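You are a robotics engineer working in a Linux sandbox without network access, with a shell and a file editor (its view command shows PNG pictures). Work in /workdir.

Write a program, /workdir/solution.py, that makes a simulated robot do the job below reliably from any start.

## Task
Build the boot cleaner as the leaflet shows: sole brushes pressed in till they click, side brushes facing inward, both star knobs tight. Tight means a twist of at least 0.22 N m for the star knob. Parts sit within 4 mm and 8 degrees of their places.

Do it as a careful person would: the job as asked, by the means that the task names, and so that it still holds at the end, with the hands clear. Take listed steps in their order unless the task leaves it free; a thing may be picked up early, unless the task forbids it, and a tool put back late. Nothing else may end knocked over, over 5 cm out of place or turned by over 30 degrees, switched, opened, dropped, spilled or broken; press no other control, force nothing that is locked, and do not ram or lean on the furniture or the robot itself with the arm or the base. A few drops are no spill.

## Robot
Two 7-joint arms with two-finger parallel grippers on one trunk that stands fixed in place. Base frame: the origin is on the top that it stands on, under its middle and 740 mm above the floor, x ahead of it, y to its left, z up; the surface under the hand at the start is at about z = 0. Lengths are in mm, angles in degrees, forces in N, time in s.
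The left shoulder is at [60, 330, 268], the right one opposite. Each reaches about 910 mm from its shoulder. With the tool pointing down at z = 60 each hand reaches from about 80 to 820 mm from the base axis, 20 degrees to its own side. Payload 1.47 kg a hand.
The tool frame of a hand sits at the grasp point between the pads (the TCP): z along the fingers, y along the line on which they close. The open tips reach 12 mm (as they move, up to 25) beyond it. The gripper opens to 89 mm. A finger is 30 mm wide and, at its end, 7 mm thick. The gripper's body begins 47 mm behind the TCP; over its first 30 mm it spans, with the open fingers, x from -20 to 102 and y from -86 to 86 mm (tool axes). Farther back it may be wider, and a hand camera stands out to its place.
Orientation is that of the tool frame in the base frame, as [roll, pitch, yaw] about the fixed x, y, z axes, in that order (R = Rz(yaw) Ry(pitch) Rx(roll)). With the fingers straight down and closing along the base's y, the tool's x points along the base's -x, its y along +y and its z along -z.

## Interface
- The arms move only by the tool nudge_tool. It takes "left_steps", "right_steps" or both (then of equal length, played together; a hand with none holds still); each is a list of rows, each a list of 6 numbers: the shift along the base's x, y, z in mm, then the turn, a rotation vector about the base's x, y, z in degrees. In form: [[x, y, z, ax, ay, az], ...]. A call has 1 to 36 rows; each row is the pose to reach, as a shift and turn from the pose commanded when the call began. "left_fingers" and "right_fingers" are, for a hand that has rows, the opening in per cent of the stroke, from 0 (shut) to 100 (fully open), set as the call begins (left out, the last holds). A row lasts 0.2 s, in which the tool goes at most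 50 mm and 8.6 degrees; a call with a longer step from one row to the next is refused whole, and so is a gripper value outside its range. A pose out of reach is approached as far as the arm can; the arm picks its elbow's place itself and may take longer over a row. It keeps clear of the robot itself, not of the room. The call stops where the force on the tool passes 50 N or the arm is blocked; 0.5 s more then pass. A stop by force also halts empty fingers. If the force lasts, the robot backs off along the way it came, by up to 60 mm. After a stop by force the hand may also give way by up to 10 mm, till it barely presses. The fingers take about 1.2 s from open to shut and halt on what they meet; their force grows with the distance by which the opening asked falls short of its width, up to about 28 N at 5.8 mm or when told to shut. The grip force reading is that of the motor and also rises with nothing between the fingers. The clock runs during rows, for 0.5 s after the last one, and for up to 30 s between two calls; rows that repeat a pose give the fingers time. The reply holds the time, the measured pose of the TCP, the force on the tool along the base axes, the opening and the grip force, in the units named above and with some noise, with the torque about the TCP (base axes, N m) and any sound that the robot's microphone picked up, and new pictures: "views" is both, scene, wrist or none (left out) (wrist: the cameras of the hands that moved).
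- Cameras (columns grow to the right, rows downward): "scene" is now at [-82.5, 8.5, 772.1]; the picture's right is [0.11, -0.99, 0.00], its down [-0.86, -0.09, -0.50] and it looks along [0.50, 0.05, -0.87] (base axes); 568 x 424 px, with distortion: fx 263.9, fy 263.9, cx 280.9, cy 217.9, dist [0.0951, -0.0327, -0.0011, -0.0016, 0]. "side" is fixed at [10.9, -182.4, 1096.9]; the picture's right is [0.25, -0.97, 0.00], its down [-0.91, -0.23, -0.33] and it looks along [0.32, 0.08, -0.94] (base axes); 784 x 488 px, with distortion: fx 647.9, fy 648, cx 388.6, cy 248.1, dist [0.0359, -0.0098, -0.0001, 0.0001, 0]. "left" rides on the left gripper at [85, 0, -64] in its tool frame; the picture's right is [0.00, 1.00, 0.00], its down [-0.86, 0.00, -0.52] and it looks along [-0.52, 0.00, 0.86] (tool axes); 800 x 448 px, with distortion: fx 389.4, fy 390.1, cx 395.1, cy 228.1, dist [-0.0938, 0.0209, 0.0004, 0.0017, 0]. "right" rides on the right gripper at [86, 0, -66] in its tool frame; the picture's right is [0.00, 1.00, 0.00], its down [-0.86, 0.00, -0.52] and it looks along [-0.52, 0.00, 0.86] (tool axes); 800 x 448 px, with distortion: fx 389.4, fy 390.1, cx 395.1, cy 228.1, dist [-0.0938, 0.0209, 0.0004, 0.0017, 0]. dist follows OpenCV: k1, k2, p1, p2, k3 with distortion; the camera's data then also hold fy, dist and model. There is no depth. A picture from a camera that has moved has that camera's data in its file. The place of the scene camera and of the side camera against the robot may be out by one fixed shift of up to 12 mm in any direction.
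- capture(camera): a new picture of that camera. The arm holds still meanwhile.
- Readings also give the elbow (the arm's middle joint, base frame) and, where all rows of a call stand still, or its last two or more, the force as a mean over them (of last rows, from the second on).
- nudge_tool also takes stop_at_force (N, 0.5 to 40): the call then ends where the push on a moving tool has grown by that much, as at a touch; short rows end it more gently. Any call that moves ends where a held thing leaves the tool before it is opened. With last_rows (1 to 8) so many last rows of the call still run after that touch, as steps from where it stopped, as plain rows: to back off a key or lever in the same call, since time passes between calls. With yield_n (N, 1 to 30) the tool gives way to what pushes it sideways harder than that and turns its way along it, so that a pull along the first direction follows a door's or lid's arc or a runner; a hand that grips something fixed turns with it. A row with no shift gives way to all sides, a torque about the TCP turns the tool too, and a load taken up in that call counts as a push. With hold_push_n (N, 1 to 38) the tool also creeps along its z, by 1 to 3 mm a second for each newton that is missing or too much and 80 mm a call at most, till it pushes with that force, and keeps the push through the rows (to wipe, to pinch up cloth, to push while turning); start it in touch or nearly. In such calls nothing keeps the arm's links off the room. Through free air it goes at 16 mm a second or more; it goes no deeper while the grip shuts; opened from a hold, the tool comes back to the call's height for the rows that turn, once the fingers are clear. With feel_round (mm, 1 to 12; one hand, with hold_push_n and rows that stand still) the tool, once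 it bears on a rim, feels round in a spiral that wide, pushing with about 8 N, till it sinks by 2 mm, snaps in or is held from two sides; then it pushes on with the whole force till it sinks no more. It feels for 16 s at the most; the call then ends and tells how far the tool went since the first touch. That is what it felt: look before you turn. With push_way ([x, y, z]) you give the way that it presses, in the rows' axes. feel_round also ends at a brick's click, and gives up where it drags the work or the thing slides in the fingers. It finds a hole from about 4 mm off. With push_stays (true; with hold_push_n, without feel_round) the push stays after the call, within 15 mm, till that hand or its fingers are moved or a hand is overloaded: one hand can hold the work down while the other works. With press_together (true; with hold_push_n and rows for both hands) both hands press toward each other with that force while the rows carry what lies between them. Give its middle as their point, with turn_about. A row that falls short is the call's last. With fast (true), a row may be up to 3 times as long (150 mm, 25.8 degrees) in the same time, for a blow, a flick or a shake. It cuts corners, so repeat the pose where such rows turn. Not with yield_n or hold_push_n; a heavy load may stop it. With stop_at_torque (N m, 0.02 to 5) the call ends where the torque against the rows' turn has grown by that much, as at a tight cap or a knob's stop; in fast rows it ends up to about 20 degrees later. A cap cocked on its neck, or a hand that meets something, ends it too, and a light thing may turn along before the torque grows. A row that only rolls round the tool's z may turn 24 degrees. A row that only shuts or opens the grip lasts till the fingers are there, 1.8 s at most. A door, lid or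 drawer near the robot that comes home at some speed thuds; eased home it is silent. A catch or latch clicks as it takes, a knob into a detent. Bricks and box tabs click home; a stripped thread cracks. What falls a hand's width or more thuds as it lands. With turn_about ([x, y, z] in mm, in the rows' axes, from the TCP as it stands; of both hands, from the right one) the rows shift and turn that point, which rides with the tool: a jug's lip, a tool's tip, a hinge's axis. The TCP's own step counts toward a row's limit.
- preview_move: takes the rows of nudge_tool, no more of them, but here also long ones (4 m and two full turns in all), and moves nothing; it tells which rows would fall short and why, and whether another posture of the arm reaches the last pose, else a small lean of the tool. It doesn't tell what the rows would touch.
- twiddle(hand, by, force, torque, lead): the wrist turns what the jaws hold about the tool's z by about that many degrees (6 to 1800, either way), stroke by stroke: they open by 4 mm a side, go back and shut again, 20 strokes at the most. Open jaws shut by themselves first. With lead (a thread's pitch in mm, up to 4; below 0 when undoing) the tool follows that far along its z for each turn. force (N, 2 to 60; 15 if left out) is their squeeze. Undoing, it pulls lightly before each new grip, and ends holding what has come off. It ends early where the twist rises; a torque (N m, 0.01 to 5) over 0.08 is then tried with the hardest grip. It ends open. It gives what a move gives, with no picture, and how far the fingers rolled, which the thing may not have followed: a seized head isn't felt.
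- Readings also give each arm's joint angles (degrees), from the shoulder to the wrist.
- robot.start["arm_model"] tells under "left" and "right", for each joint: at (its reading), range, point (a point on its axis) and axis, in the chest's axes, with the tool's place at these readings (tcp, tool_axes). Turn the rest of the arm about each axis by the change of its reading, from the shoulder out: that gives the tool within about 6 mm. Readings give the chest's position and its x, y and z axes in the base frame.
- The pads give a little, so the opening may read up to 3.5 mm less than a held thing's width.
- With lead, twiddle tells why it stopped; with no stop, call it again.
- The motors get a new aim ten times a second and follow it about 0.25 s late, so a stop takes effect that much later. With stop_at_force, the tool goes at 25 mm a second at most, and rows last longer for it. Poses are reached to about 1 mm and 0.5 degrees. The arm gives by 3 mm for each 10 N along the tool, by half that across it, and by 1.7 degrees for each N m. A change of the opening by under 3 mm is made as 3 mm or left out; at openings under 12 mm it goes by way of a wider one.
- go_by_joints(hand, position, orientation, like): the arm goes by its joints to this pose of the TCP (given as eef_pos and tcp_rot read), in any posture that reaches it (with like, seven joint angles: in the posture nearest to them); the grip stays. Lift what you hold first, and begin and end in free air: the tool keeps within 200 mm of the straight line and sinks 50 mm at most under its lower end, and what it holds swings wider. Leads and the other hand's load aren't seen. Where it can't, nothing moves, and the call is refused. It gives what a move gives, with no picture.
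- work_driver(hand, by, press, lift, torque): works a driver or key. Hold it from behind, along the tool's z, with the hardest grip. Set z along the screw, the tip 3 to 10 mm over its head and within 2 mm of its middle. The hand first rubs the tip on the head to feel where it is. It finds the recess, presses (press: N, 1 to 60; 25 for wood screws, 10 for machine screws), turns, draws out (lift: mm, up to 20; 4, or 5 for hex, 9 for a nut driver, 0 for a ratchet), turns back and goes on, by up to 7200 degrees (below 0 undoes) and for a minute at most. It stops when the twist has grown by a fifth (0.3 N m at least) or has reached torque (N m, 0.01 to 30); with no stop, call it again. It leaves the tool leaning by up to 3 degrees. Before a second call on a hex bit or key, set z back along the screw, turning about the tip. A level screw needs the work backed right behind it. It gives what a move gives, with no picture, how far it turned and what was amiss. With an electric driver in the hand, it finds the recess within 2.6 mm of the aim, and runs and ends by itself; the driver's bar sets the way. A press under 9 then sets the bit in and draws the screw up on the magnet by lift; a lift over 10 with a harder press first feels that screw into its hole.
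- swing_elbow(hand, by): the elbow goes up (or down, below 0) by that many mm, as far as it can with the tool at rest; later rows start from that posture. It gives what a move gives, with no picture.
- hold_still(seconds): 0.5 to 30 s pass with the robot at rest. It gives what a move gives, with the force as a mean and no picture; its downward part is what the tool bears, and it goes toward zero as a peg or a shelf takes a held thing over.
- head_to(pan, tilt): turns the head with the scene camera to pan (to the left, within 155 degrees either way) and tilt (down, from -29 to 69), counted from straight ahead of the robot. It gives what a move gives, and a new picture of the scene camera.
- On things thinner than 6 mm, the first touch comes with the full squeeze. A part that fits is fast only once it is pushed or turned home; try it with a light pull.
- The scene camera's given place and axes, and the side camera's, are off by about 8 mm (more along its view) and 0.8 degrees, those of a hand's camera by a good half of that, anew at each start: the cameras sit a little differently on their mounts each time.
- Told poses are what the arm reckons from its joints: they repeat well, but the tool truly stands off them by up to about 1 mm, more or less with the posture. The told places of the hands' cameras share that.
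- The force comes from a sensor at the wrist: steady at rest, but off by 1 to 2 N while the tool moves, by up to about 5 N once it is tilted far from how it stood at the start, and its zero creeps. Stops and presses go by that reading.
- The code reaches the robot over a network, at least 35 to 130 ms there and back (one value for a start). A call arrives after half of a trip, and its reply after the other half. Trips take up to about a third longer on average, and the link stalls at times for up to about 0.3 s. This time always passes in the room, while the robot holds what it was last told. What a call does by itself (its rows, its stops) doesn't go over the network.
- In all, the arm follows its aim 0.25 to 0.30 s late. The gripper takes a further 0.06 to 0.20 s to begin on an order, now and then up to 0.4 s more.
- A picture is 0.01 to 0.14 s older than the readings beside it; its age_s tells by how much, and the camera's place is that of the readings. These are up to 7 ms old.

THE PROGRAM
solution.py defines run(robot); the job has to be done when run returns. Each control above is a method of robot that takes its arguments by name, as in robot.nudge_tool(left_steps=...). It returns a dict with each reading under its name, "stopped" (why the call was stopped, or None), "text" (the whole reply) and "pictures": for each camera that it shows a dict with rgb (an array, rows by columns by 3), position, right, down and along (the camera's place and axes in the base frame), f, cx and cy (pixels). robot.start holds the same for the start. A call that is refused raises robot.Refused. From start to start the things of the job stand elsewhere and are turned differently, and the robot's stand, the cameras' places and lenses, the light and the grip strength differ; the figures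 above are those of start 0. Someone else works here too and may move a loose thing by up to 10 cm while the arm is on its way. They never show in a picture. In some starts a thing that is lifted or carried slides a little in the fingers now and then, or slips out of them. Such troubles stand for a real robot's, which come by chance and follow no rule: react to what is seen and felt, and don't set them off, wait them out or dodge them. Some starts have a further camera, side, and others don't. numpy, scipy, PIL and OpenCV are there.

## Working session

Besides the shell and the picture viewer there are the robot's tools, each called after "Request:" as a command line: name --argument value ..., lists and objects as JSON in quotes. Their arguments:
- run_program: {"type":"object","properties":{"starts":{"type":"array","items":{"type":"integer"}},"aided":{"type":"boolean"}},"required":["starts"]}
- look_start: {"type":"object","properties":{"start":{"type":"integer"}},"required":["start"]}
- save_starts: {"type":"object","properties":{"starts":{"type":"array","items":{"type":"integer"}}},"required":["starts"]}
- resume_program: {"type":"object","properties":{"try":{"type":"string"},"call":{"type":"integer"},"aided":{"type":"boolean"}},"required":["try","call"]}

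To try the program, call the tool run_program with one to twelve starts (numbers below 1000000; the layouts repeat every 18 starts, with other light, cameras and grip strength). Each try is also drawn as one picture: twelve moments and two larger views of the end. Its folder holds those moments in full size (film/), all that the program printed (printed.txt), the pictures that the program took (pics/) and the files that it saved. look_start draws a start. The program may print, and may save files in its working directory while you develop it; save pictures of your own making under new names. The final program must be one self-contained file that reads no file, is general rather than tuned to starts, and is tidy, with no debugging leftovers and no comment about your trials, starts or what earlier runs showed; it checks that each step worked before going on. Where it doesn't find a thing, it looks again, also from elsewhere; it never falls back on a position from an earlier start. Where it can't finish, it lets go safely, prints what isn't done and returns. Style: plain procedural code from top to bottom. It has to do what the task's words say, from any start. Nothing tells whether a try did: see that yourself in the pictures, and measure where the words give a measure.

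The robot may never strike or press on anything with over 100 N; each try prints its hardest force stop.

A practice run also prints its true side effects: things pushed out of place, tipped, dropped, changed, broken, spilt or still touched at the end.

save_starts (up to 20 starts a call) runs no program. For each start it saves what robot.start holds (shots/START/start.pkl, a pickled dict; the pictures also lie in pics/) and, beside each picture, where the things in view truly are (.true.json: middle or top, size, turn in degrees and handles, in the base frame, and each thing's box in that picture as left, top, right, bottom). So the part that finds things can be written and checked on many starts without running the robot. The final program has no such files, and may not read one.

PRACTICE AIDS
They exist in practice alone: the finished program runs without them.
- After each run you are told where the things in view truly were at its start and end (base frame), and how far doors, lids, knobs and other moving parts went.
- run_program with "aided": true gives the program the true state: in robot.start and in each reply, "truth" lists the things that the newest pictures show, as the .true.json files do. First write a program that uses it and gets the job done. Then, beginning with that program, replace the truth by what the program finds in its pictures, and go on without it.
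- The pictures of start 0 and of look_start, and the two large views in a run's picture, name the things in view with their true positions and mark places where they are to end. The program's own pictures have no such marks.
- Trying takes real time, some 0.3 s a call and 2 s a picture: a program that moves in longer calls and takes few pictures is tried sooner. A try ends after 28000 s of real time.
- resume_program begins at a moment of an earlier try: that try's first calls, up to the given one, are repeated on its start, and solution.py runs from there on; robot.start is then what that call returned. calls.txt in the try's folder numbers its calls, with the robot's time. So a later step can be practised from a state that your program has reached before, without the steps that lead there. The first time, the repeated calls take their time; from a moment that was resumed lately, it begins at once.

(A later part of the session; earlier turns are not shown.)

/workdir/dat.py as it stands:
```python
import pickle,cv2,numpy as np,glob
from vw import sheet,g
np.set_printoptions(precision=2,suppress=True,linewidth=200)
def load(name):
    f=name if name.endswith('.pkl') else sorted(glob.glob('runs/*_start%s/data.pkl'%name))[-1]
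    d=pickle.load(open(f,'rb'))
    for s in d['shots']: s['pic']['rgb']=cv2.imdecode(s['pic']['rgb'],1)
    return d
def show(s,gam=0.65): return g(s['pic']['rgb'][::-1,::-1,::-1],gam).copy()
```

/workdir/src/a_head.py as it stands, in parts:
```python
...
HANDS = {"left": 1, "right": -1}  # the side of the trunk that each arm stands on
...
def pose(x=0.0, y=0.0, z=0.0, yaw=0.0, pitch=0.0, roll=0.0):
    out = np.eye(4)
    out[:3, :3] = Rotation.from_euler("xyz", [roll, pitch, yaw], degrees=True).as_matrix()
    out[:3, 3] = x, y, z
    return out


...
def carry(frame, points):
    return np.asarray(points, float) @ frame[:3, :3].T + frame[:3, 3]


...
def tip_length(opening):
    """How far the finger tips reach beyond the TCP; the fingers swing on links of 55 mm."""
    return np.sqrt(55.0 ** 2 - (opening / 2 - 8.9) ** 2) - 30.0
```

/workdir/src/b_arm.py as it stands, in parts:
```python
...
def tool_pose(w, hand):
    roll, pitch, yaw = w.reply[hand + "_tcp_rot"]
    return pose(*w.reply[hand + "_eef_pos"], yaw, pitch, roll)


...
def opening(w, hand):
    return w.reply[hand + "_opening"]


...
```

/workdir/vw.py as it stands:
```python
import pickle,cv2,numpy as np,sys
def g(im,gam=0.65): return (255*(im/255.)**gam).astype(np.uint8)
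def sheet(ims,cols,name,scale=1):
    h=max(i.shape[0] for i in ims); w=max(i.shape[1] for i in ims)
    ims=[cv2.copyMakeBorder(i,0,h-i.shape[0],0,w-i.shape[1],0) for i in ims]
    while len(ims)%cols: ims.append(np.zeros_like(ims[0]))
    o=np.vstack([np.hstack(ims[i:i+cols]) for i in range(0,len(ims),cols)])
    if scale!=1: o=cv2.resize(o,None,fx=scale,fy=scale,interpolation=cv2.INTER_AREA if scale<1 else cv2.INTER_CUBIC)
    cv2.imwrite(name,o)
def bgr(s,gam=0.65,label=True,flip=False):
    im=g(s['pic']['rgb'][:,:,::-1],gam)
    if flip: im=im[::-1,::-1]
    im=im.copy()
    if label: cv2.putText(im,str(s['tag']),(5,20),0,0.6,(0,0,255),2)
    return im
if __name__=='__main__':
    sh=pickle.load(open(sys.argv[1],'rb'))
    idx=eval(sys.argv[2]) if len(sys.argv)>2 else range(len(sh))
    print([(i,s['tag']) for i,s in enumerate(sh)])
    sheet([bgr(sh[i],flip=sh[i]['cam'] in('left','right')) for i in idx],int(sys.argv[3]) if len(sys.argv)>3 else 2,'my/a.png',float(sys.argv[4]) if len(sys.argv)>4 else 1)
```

```bash
cd /workdir; cat > src/c_view.py <<'E'
# ---------------------------------------------------------------- pictures

def make_view(w, hand, picture):
    """A hand camera's picture, with its colours as logarithms."""
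    told = np.eye(4)
    left, _, right = np.linalg.svd(np.transpose([picture["right"], picture["down"], picture["along"]]))
    told[:3, :3], told[:3, 3] = left @ right, picture["position"]
    colour = np.log(cv2.GaussianBlur(picture["rgb"].astype(np.float32), (0, 0), 0.8) + 10)
    return SimpleNamespace(hand=hand, picture=picture, told=told, colour=colour,
                           tool=tool_pose(w, hand), opening=opening(w, hand))


def project(view, eye, points):
    """The pixels of points in the base frame, seen from the camera pose `eye`."""
    picture = view.picture
    seen = (points - eye[:3, 3]) @ eye[:3, :3]
    depth = np.maximum(seen[..., 2], 1.0)
    x, y = seen[..., 0] / depth, seen[..., 1] / depth
    k1, k2, p1, p2, k3 = picture["dist"]
    r2 = np.minimum(x * x + y * y, 2.5)
    bulge = 1 + r2 * (k1 + r2 * (k2 + r2 * k3))
    return np.stack([picture["f"] * (x * bulge + 2 * p1 * x * y + p2 * (r2 + 2 * x * x)) + picture["cx"],
                     picture["fy"] * (y * bulge + 2 * p2 * x * y + p1 * (r2 + 2 * y * y)) + picture["cy"]], -1)
E
cat > lab.py <<'E'
from dat import *
import types,glob
for f in sorted(glob.glob('src/*.py')): exec(compile(open(f).read(),f,'exec'))
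KIND={'boot cleaner foot':'foot','side brush':'side','rain cover':'cover','mud bar':'bar','sole brush':'sole','star knob':'knob','boot cleaner leaflet':'leaflet','slotted rest':'rest'}
def true_frame(t):
    k=KIND[t['name']]; x,y,_=t['centre']; z=t['foot_top_z'][0]
    if k=='foot': return pose(x,y,0,t['yaw']+90)@pose(6.5)
    if k in('bar','rest','knob'): return pose(x,y,z,t['yaw'])
    if k=='leaflet': return pose(x,y,0,t['yaw']+90)
    T=pose(x,y,z,t['yaw']-90)
    return T@pose(0,-13) if k=='side' else T
def world(d):
    w=SimpleNamespace(robot=SimpleNamespace(start=d['start']),reply=None,aim={},mount={h:np.eye(4) for h in HANDS},things=[],foot=None)
    w.truth=[(KIND[t['name']],true_frame(t)) for t in d['truth']]
    w.views=[]
    for s in d['shots']:
        w.reply=s['reply']; v=make_view(w,s['hand'],s['pic']); v.tag=s['tag']; w.views.append(v)
    return w
def vshow(v,gam=0.65): return g(v.picture['rgb'][:,:,::-1],gam).copy()
SETS=['16','20','21','22','25','26']
E
python3 - <<'E'
from lab import *
from collections import defaultdict
S=defaultdict(list)
def patch(v,T,xs,ys,z):
    P=carry(T,[[x,y,z] for x in xs for y in ys]); uv=project(v,v.told,P).round().astype(int)
    ok=(uv[:,0]>5)&(uv[:,0]<795)&(uv[:,1]>5)&(uv[:,1]<443)&~((abs(uv[:,0]-400)<90)&(uv[:,1]>270))
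    return v.colour[uv[ok,1],uv[ok,0]] if ok.all() else None
for n in SETS:
    w=world(load(n))
    for v in w.views:
        if v.tag!='survey': continue
        G=np.array([[x,y,0] for x in range(150,700,15) for y in range(-600,600,15) if x<470 or y>100],float)
        uv=project(v,v.told,G).round().astype(int); ok=(uv[:,0]>5)&(uv[:,0]<795)&(uv[:,1]>5)&(uv[:,1]<443)&~((abs(uv[:,0]-400)<90)&(uv[:,1]>270))
        c=v.colour[uv[ok,1],uv[ok,0]]; m=np.median(c,0)
        S['table'].append(c[::20]-m); S['abs'].append(m[None])
        for k,T in w.truth:
            spec={'cover':[('cover',np.linspace(-50,50,6),[-4,4],15)],'side':[('sidetop',np.linspace(-50,50,6),[0],85),('bristle',np.linspace(-50,50,9),[26,30],66)],'sole':[('sole',np.linspace(-50,50,9),[-8,0,8],30)],'knob':[('knob',[-5,5],[-5,5],24)],'foot':[('foot',[-40,0,40],[-100,-50,0,50,100],12)],'leaflet':[('leaf',[-90],np.linspace(-180,180,9),12)],'bar':[('barface',np.linspace(-60,60,6),[0],28)]}.get(k,[])
            for nm,xs,ys,z in spec:
                c=patch(v,T,xs,ys,z)
                if c is not None: S[nm].append(c-m)
for k,c in S.items():
    c=np.vstack(c); f=np.c_[c.mean(1),c[:,0]-c[:,2],c[:,1]-(c[:,0]+c[:,2])/2,c[:,0]-c[:,1]]
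    print(k.ljust(8),len(c),*[nm+str(np.percentile(f[:,i],[3,15,50,85,97]).round(2)) for i,nm in enumerate(['L','RB','G','RG'])])
E
```

```text
table    2904 L[-1.15 -0.43 -0.01  0.15  0.37] RB[-0.37 -0.2  -0.02  0.05  0.48] G[-0.03 -0.01  0.    0.07  0.18] RG[-0.37 -0.1  -0.01  0.03  0.2 ]
abs      60 L[4.72 4.84 4.97 5.08 5.14] RB[0.1  0.13 0.22 0.31 0.34] G[0.01 0.02 0.03 0.04 0.06] RG[0.01 0.02 0.09 0.13 0.15]
sidetop  222 L[0.27 0.36 0.45 0.55 0.75] RB[-0.08 -0.01  0.09  0.18  0.23] G[0.02 0.03 0.04 0.07 0.1 ] RG[-0.1  -0.06  0.    0.04  0.06]
bristle  576 L[-1.54 -1.16 -0.55 -0.04  0.48] RB[0.09 0.38 0.83 1.08 1.29] G[-0.02  0.03  0.08  0.13  0.18] RG[0.01 0.13 0.33 0.44 0.54]
cover    576 L[0.09 0.33 0.48 0.58 0.66] RB[-0.38 -0.32 -0.24 -0.15 -0.1 ] G[-0.04 -0.04 -0.03 -0.02 -0.01] RG[-0.16 -0.13 -0.1  -0.05 -0.01]
sole     1647 L[-2.27 -1.92 -1.4  -0.88 -0.59] RB[-0.04  0.1   0.24  0.39  0.5 ] G[-0.06 -0.03  0.01  0.03  0.05] RG[0.01 0.05 0.11 0.18 0.23]
foot     300 L[-0.86 -0.58 -0.32 -0.14  0.01] RB[-0.42 -0.37 -0.32 -0.23 -0.19] G[0.07 0.11 0.16 0.19 0.22] RG[-0.42 -0.38 -0.31 -0.24 -0.17]
barface  90 L[-0.78 -0.61 -0.3   0.4   0.52] RB[-0.33 -0.24  0.    0.27  0.42] G[-0.04 -0.03 -0.01  0.04  0.05] RG[-0.14 -0.11  0.01  0.1   0.16]
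knob     212 L[-0.32 -0.22 -0.08  0.02  0.11] RB[0.43 0.52 0.66 0.76 0.85] G[-0.48 -0.43 -0.39 -0.34 -0.29] RG[0.52 0.6  0.71 0.81 0.89]
leaf     72 L[0.15 0.28 0.43 0.68 0.76] RB[-0.26 -0.24 -0.19 -0.13 -0.06] G[-0.06 -0.03 -0.02 -0.01 -0.  ] RG[-0.11 -0.11 -0.07 -0.06  0.02]
```

```bash
cd /workdir; python3 - <<'E'
from lab import *
ims=[]
for n in SETS[1:]:
    w=world(load(n)); sv=[v for v in w.views if v.tag=='survey']
    ims+=[vshow(sv[i],1)[::-1,::-1] for i in (1,3,9)]
sheet(ims,3,'my/a.png',0.66)
E
```

```text
(no output)
```

View /workdir/my/a.png

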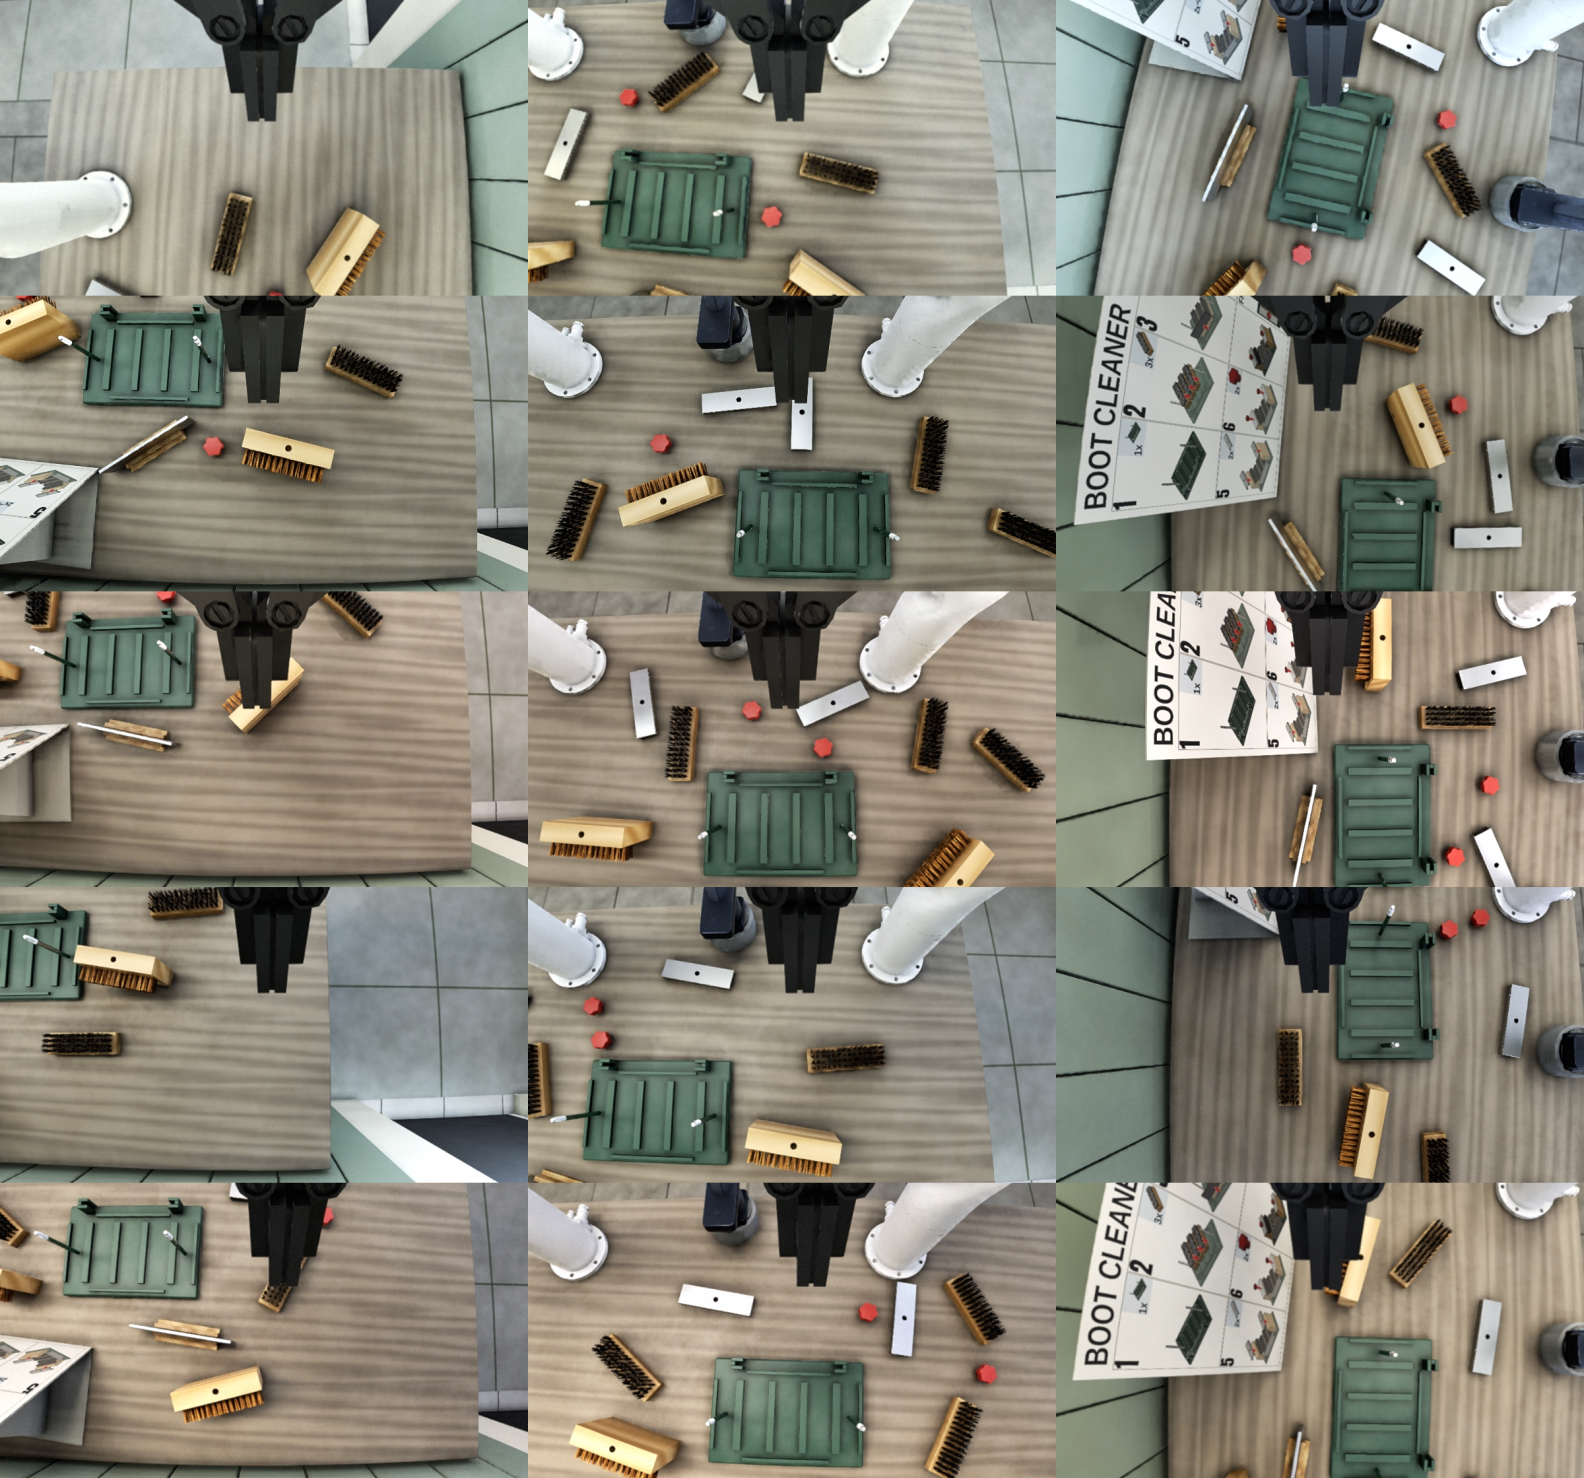

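```bash
cd /workdir; python3 - <<'E'
import pickle
sh=pickle.load(open('runs/006_start0/shots.pkl','rb'))
print([(i,s['tag'],s['cam'][0]) for i,s in enumerate(sh)]); print(sh[0].keys())
E
```

```text
[(0, 'pre', 'l'), (1, 'grasp', 'l'), (2, 'lift', 'l'), (3, 'over', 'l'), (4, 'touch', 'l'), (5, 'grip', 'l'), (6, 'done', 'l'), (7, 'pre', 'l'), (8, 'grasp', 'l'), (9, 'lift', 'l'), (10, 'over', 'l'), (11, 'touch', 'l'), (12, 'grip', 'l'), (13, 'done', 'l'), (14, 'pre', 'r'), (15, 'grasp', 'r'), (16, 'lift', 'r'), (17, 'over', 'r'), (18, 'touch', 'r'), (19, 'grip', 'r'), (20, 'done', 'r'), (21, 'pre', 'l'), (22, 'grasp', 'l'), (23, 'lift', 'l'), (24, 'over', 'l'), (25, 'touch', 'l'), (26, 'grip', 'l'), (27, 'pre', 'l'), (28, 'grasp', 'l'), (29, 'lift', 'l'), (30, 'over', 'l'), (31, 'mid', 'l'), (32, 'touch', 'l'), (33, 'grip', 'l'), (34, 'pre', 'l'), (35, 'grasp', 'l'), (36, 'lift', 'l'), (37, 'over', 'l'), (38, 'touch', 'l'), (39, 'grip', 'l'), (40, 'up', 'l'), (41, 'pre', 'l'), (42, 'grasp', 'l'), (43, 'lift', 'l'), (44, 'over', 'l'), (45, 'touch', 'l')]
dict_keys(['cam', 'tag', 'pic', 'pose', 'opening'])
```

```bash
cd /workdir; python3 vw.py runs/006_start0/shots.pkl "[1,10,24,30,35,37,42,44]" 2 0.95 >/dev/null
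```

```text
(no output)
```

View /workdir/my/a.png

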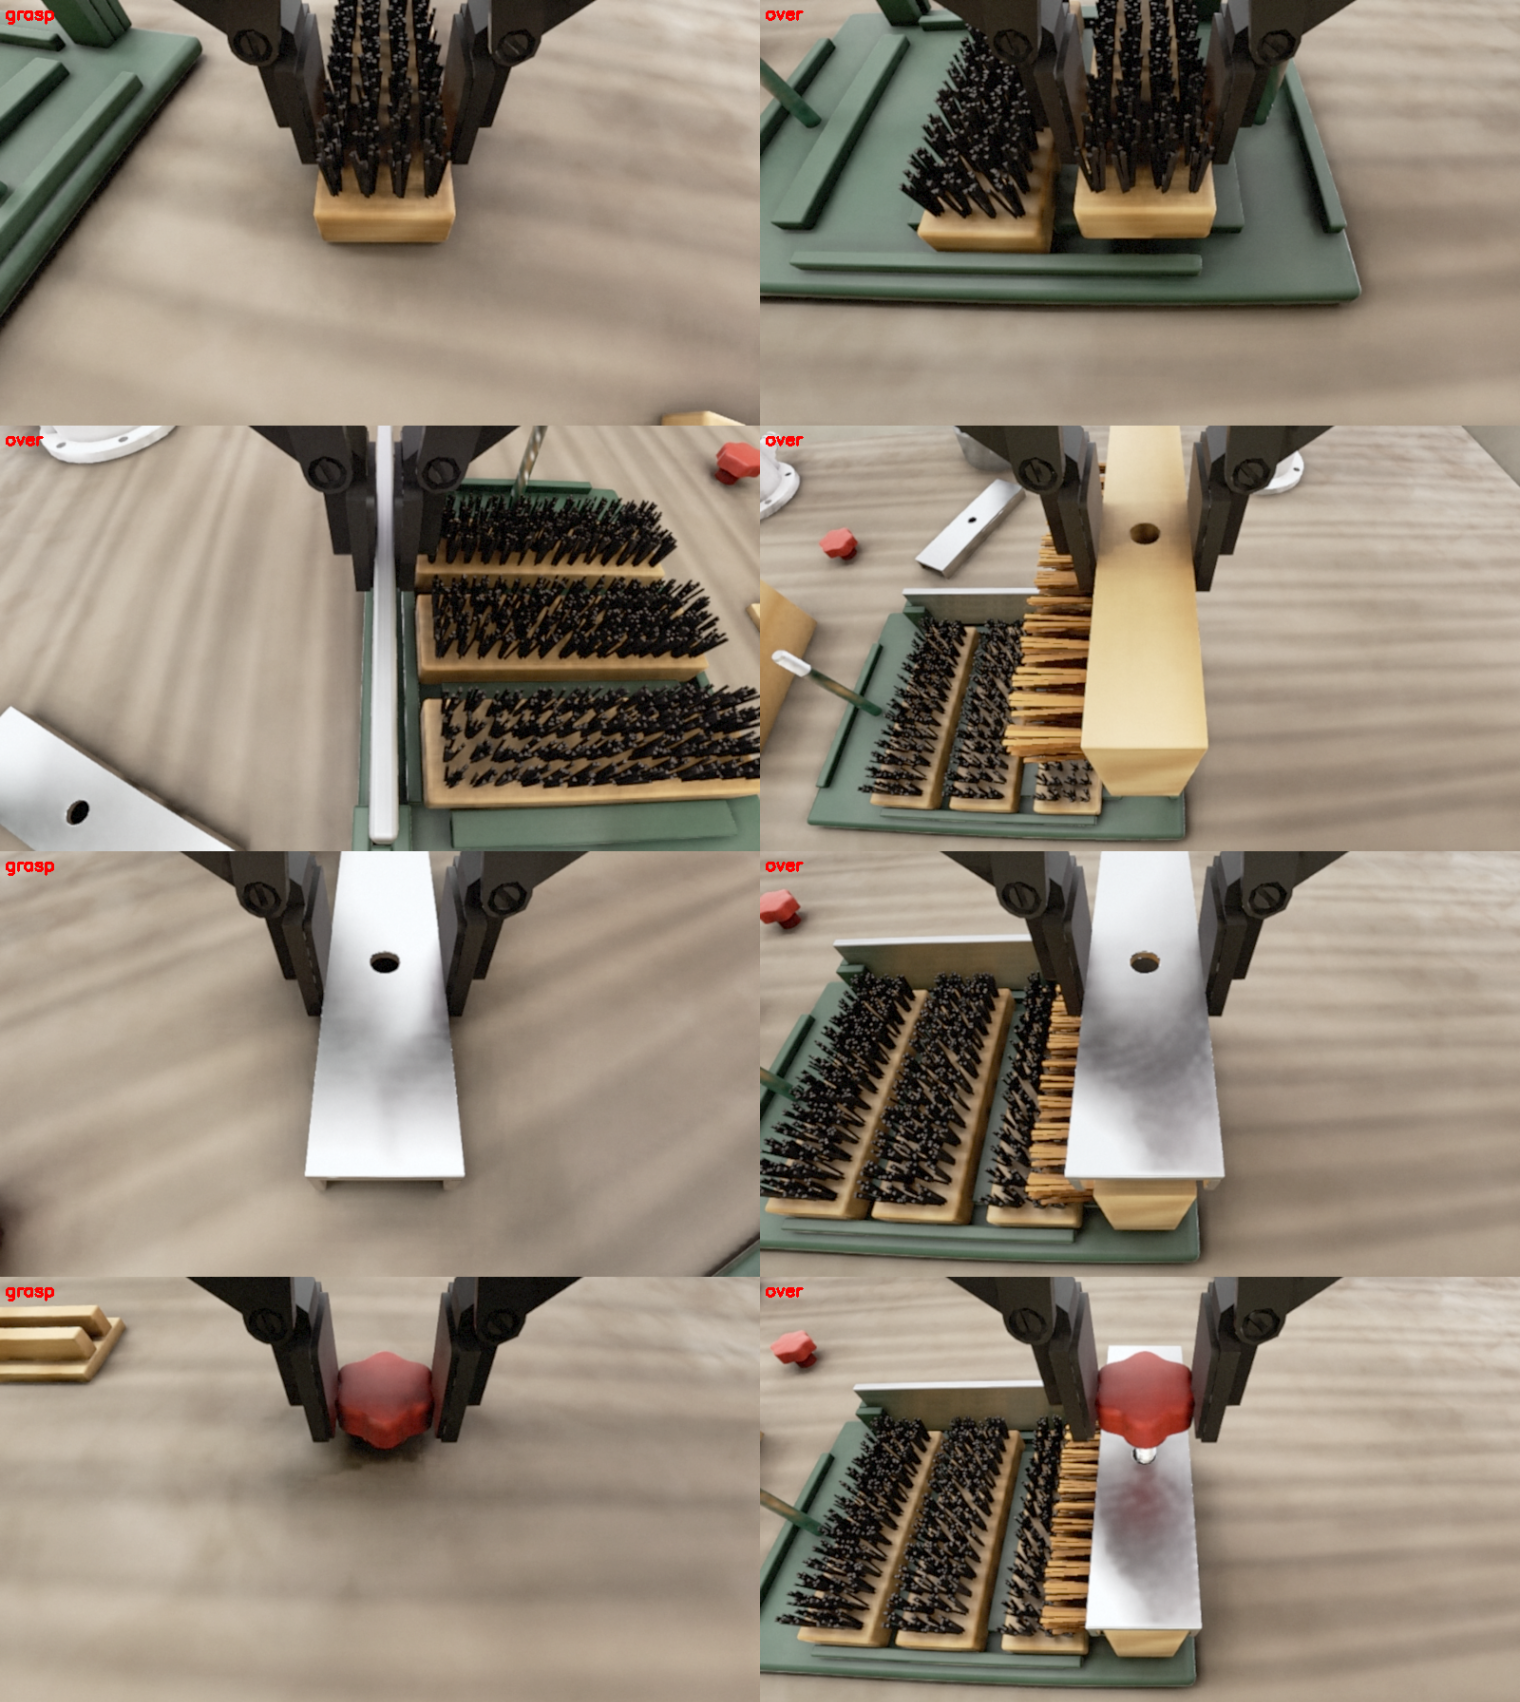

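```bash
cd /workdir; cat > src/b_shapes.py <<'E'
# ---------------------------------------------------------------- shapes

def box(x0, x1, y0, y1, z0, z1, crisp=True):
    """A block. One that isn't crisp, like a bed of bristles, hides things but has no edges to fit."""
    return SimpleNamespace(low=np.array([x0, min(y0, y1), z0], float), round=False, crisp=crisp,
                           high=np.array([x1, max(y0, y1), z1], float))


def peg(x, y, radius, z0, z1, crisp=True):
    """An upright cylinder; without height it is the rim of a hole."""
    solid = box(x - radius, x + radius, y - radius, y + radius, z0, z1, crisp)
    solid.round = True
    return solid


ROD, ROD_TOP, PLATE_TOP = 108.0, 109.0, 12.0
PLATE = box(-98, 85, -135, 135, 0, 10)
FOOT = [PLATE, box(71, 76.6, -74.5, 74.5, 10, 20), box(-76.6, -71, -74.5, 74.5, 10, 20)]
for s in (-1, 1):
    FOOT += [box(-60, 60, 22 * s, 34 * s, 10, 20), box(-60, 60, 78 * s, 92 * s, 10, 20),
             box(-60, 60, 124 * s, 130.5 * s, 10, 20), box(-97, -91, 78 * s, 97 * s, 10, 40),
             box(-83.4, -77.5, 78 * s, 97 * s, 10, 40), box(-91, -83.4, 91 * s, 97 * s, 10, 40),
             peg(0, ROD * s, 4, 10, ROD_TOP)]
SHAPES = {
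    "foot": FOOT,
    "sole brush": [box(-70, 70, -21, 21, 0, 18), box(-66, 66, -17, 17, 18, 38, False)],
    "mud bar": [box(-90, 90, -3, 3, 0, 45)],
    "side brush": [box(-70, 70, -15, 15, 0, 85), peg(0, 0, 5, 85, 85), box(-66, 66, 15, 41, 33, 70, False)],
    "rain cover": [box(-70, 70, -19, 19, 13, 15), peg(0, 0, 4.7, 15, 15), box(-70, 70, -19, 19, 0, 13, False)],
    "star knob": [peg(0, 0, 16.5, 12, 24), peg(0, 0, 9, 0, 12, False)],
    "rest": [box(-60, 60, -20, 20, 0, 18, False)],
    "leaflet": [box(-97 + z * 0.36, 97, -210, 210, z, z + 33, False) for z in range(0, 240, 33)],
    "trunk": [peg(0, 0, 60, 0, 420, False)] + [peg(60, 330 * s, 66, 0, 300, False) for s in (-1, 1)],
}


def thing(kind, frame):
    return SimpleNamespace(kind=kind, frame=frame, solids=SHAPES[kind], seated=False)


def finger_solids(width):
    """The two fingers at this opening, in the tool's frame."""
    tip = tip_length(width)
    steps = ((8, tip - 12, tip), (16, tip - 42, tip - 11), (26, tip - 56, tip - 40), (48, -60, tip - 54))
    return [box(-15, 15, s * width / 2, s * (width / 2 + thick), z0, z1, False)
            for s in (-1, 1) for thick, z0, z1 in steps]


def corners(solid):
    return np.array(list(itertools.product(*zip(solid.low, solid.high))))


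def hidden(points, eye, solids):
    """Which points have a solid between them and the eye."""
    rays, out = eye - points + 1e-9, np.zeros(len(points), bool)
    for solid in solids:
        margin = 0.05 + solid.round * 0.15 * (solid.high - solid.low) * [1, 1, 0]
        if solid.high[2] > solid.low[2]:
            one, other = (solid.low + margin - points) / rays, (solid.high - margin - points) / rays
            enter, leave = np.minimum(one, other).max(1), np.maximum(one, other).min(1)
            out |= (leave > np.maximum(enter, 0)) & (enter < 1)
    return out


def edges_of(solid, eye):
    """The edges of a solid as pairs of ends; for a round one, those that make its outline from the eye."""
    if not solid.round:
        ends = corners(solid)
        return [(ends[i], ends[i | bit]) for i in range(8) for bit in (1, 2, 4) if not i & bit]
    middle, radius = (solid.low + solid.high)[:2] / 2, (solid.high[0] - solid.low[0]) / 2
    angles = np.arctan2(*(eye[:2] - middle)[::-1]) + np.radians(np.arange(-90, 271, 15))
    rim = middle + radius * 1.006 * np.transpose([np.cos(angles), np.sin(angles)])
    top, bottom = (np.insert(rim, 2, z, axis=1) for z in (solid.high[2], solid.low[2]))
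    edges = list(zip(top[:-1], top[1:]))
    if solid.high[2] > solid.low[2]:
        edges += list(zip(bottom[:12], bottom[1:13])) + [(bottom[0], top[0]), (bottom[12], top[12])]
    return edges


def edge_points(solids, eye):
    """Points along the crisp edges, about six pixels apart, and the edges' directions there."""
    points, ways = [], []
    for start, end in (edge for solid in solids if solid.crisp for edge in edges_of(solid, eye)):
        sight = start + end - 2 * eye
        count = int(np.linalg.norm(np.cross(end - start, sight)) / (sight @ sight) * 130) + 1
        points.append(start + np.outer((np.arange(count) + 1) / (count + 1), end - start))
        ways.append(np.tile((end - start) / np.linalg.norm(end - start), (count, 1)))
    return np.vstack(points), np.vstack(ways)


E
cat > src/c_view.py <<'E'
# ---------------------------------------------------------------- pictures

def make_view(w, hand, picture):
    """A hand camera's picture, with its colours as logarithms."""
    told = np.eye(4)
    left, _, right = np.linalg.svd(np.transpose([picture["right"], picture["down"], picture["along"]]))
    told[:3, :3], told[:3, 3] = left @ right, picture["position"]
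    colour = np.log(cv2.GaussianBlur(picture["rgb"].astype(np.float32), (0, 0), 0.8) + 10)
    view = SimpleNamespace(hand=hand, picture=picture, told=told, colour=colour, tool=tool_pose(w, hand),
                           free=np.ones(colour.shape[:2], np.float32), classes=None)
    blank_out(w, view, view.tool, finger_solids(opening(w, hand)), 13 if hand in w.calibrated else 31)
    return view


def eye_of(w, view):
    return view.told @ w.mount[view.hand]


def project(view, eye, points):
    """The pixels of points in the base frame, seen from the camera pose `eye`."""
    picture = view.picture
    seen = (points - eye[:3, 3]) @ eye[:3, :3]
    depth = np.maximum(seen[..., 2], 1.0)
    x, y = seen[..., 0] / depth, seen[..., 1] / depth
    k1, k2, p1, p2, k3 = picture["dist"]
    r2 = np.minimum(x * x + y * y, 2.5)
    bulge = 1 + r2 * (k1 + r2 * (k2 + r2 * k3))
    return np.stack([picture["f"] * (x * bulge + 2 * p1 * x * y + p2 * (r2 + 2 * x * x)) + picture["cx"],
                     picture["fy"] * (y * bulge + 2 * p2 * x * y + p1 * (r2 + 2 * y * y)) + picture["cy"]], -1)


def sample(image, pixels, way=cv2.INTER_LINEAR):
    return cv2.remap(image, pixels.astype(np.float32), None, way)


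def blank_out(w, view, frame, solids, margin):
    """Marks the pixels that these solids cover as telling nothing."""
    eye, covered = eye_of(w, view), np.zeros(view.free.shape, np.uint8)
    for solid in solids:
        ends = carry(frame, corners(solid))
        points = np.vstack([np.linspace(one, other, 7) for one, other in itertools.combinations(ends, 2)])
        points = points[(points - eye[:3, 3]) @ eye[:3, 2] > 15]
        if len(points):
            cv2.fillConvexPoly(covered, cv2.convexHull(project(view, eye, points).astype(np.int32)), 1)
    view.free[cv2.dilate(covered, np.ones((margin, margin), np.uint8)) > 0] = 0


def ramp(value, start, end):
    return np.clip((value - start) / (end - start), 0, 1)


def classes_of(w, view):
    """How green, red, wooden, metallic and dark each pixel is, by its colour against the table's."""
    if view.classes is None:
        grid = np.moveaxis(np.mgrid[80:700:6, -600:600:6, 0:1][..., 0], 0, -1)
        pixels = project(view, eye_of(w, view), grid)
        table = sample(view.colour, pixels)[sample(view.free, pixels) > 0.99]
        tint = table @ [-0.5, 1, -0.5]
        table = np.median(table[tint < np.percentile(tint, 25) + 0.04], axis=0)
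        r, g, b = np.moveaxis(view.colour - table, -1, 0)
        light, warmth, tint = (r + g + b) / 3, r - b, g - (r + b) / 2
        green = np.minimum(ramp(tint, 0.03, 0.08), ramp(g - r, 0.05, 0.15))
        red, dark = ramp(tint, -0.12, -0.25), ramp(light, -0.4, -0.9) * (1 - green)
        wood = np.minimum(ramp(warmth + 0.6 * light, 0.12, 0.3), ramp(warmth, -0.12, -0.02)) * (1 - red)
        metal = ramp(warmth, -0.05, -0.14) * (1 - green) * (1 - dark)
        view.classes = dict(green=green, red=red, wood=wood, metal=metal, dark=dark)
    return view.classes


E
sed -i 's/things=\[\],foot=None)/things=[],foot=None,calibrated=set())/' lab.py
python3 - <<'E'
from lab import *
ims=[]
def cls(w,v):
    c=classes_of(w,v)
    im=sum(c[k][...,None]*np.array(col) for k,col in dict(green=(0,255,0),red=(0,0,255),wood=(0,200,255),metal=(255,150,100),dark=(140,0,140)).items())
    return (np.clip(im,0,255)*v.free[...,None]+(1-v.free[...,None])*60).astype(np.uint8)
for n in SETS[1:]:
    w=world(load(n)); sv=[v for v in w.views if v.tag=='survey']
    for v in sv: blank_out(w,v,np.eye(4),SHAPES['trunk'],1)
    ims+=[cls(w,sv[i])[::-1,::-1] for i in (1,3,9)]
sheet(ims,3,'my/a.png',0.6)
E
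```

```text
(no output)
```

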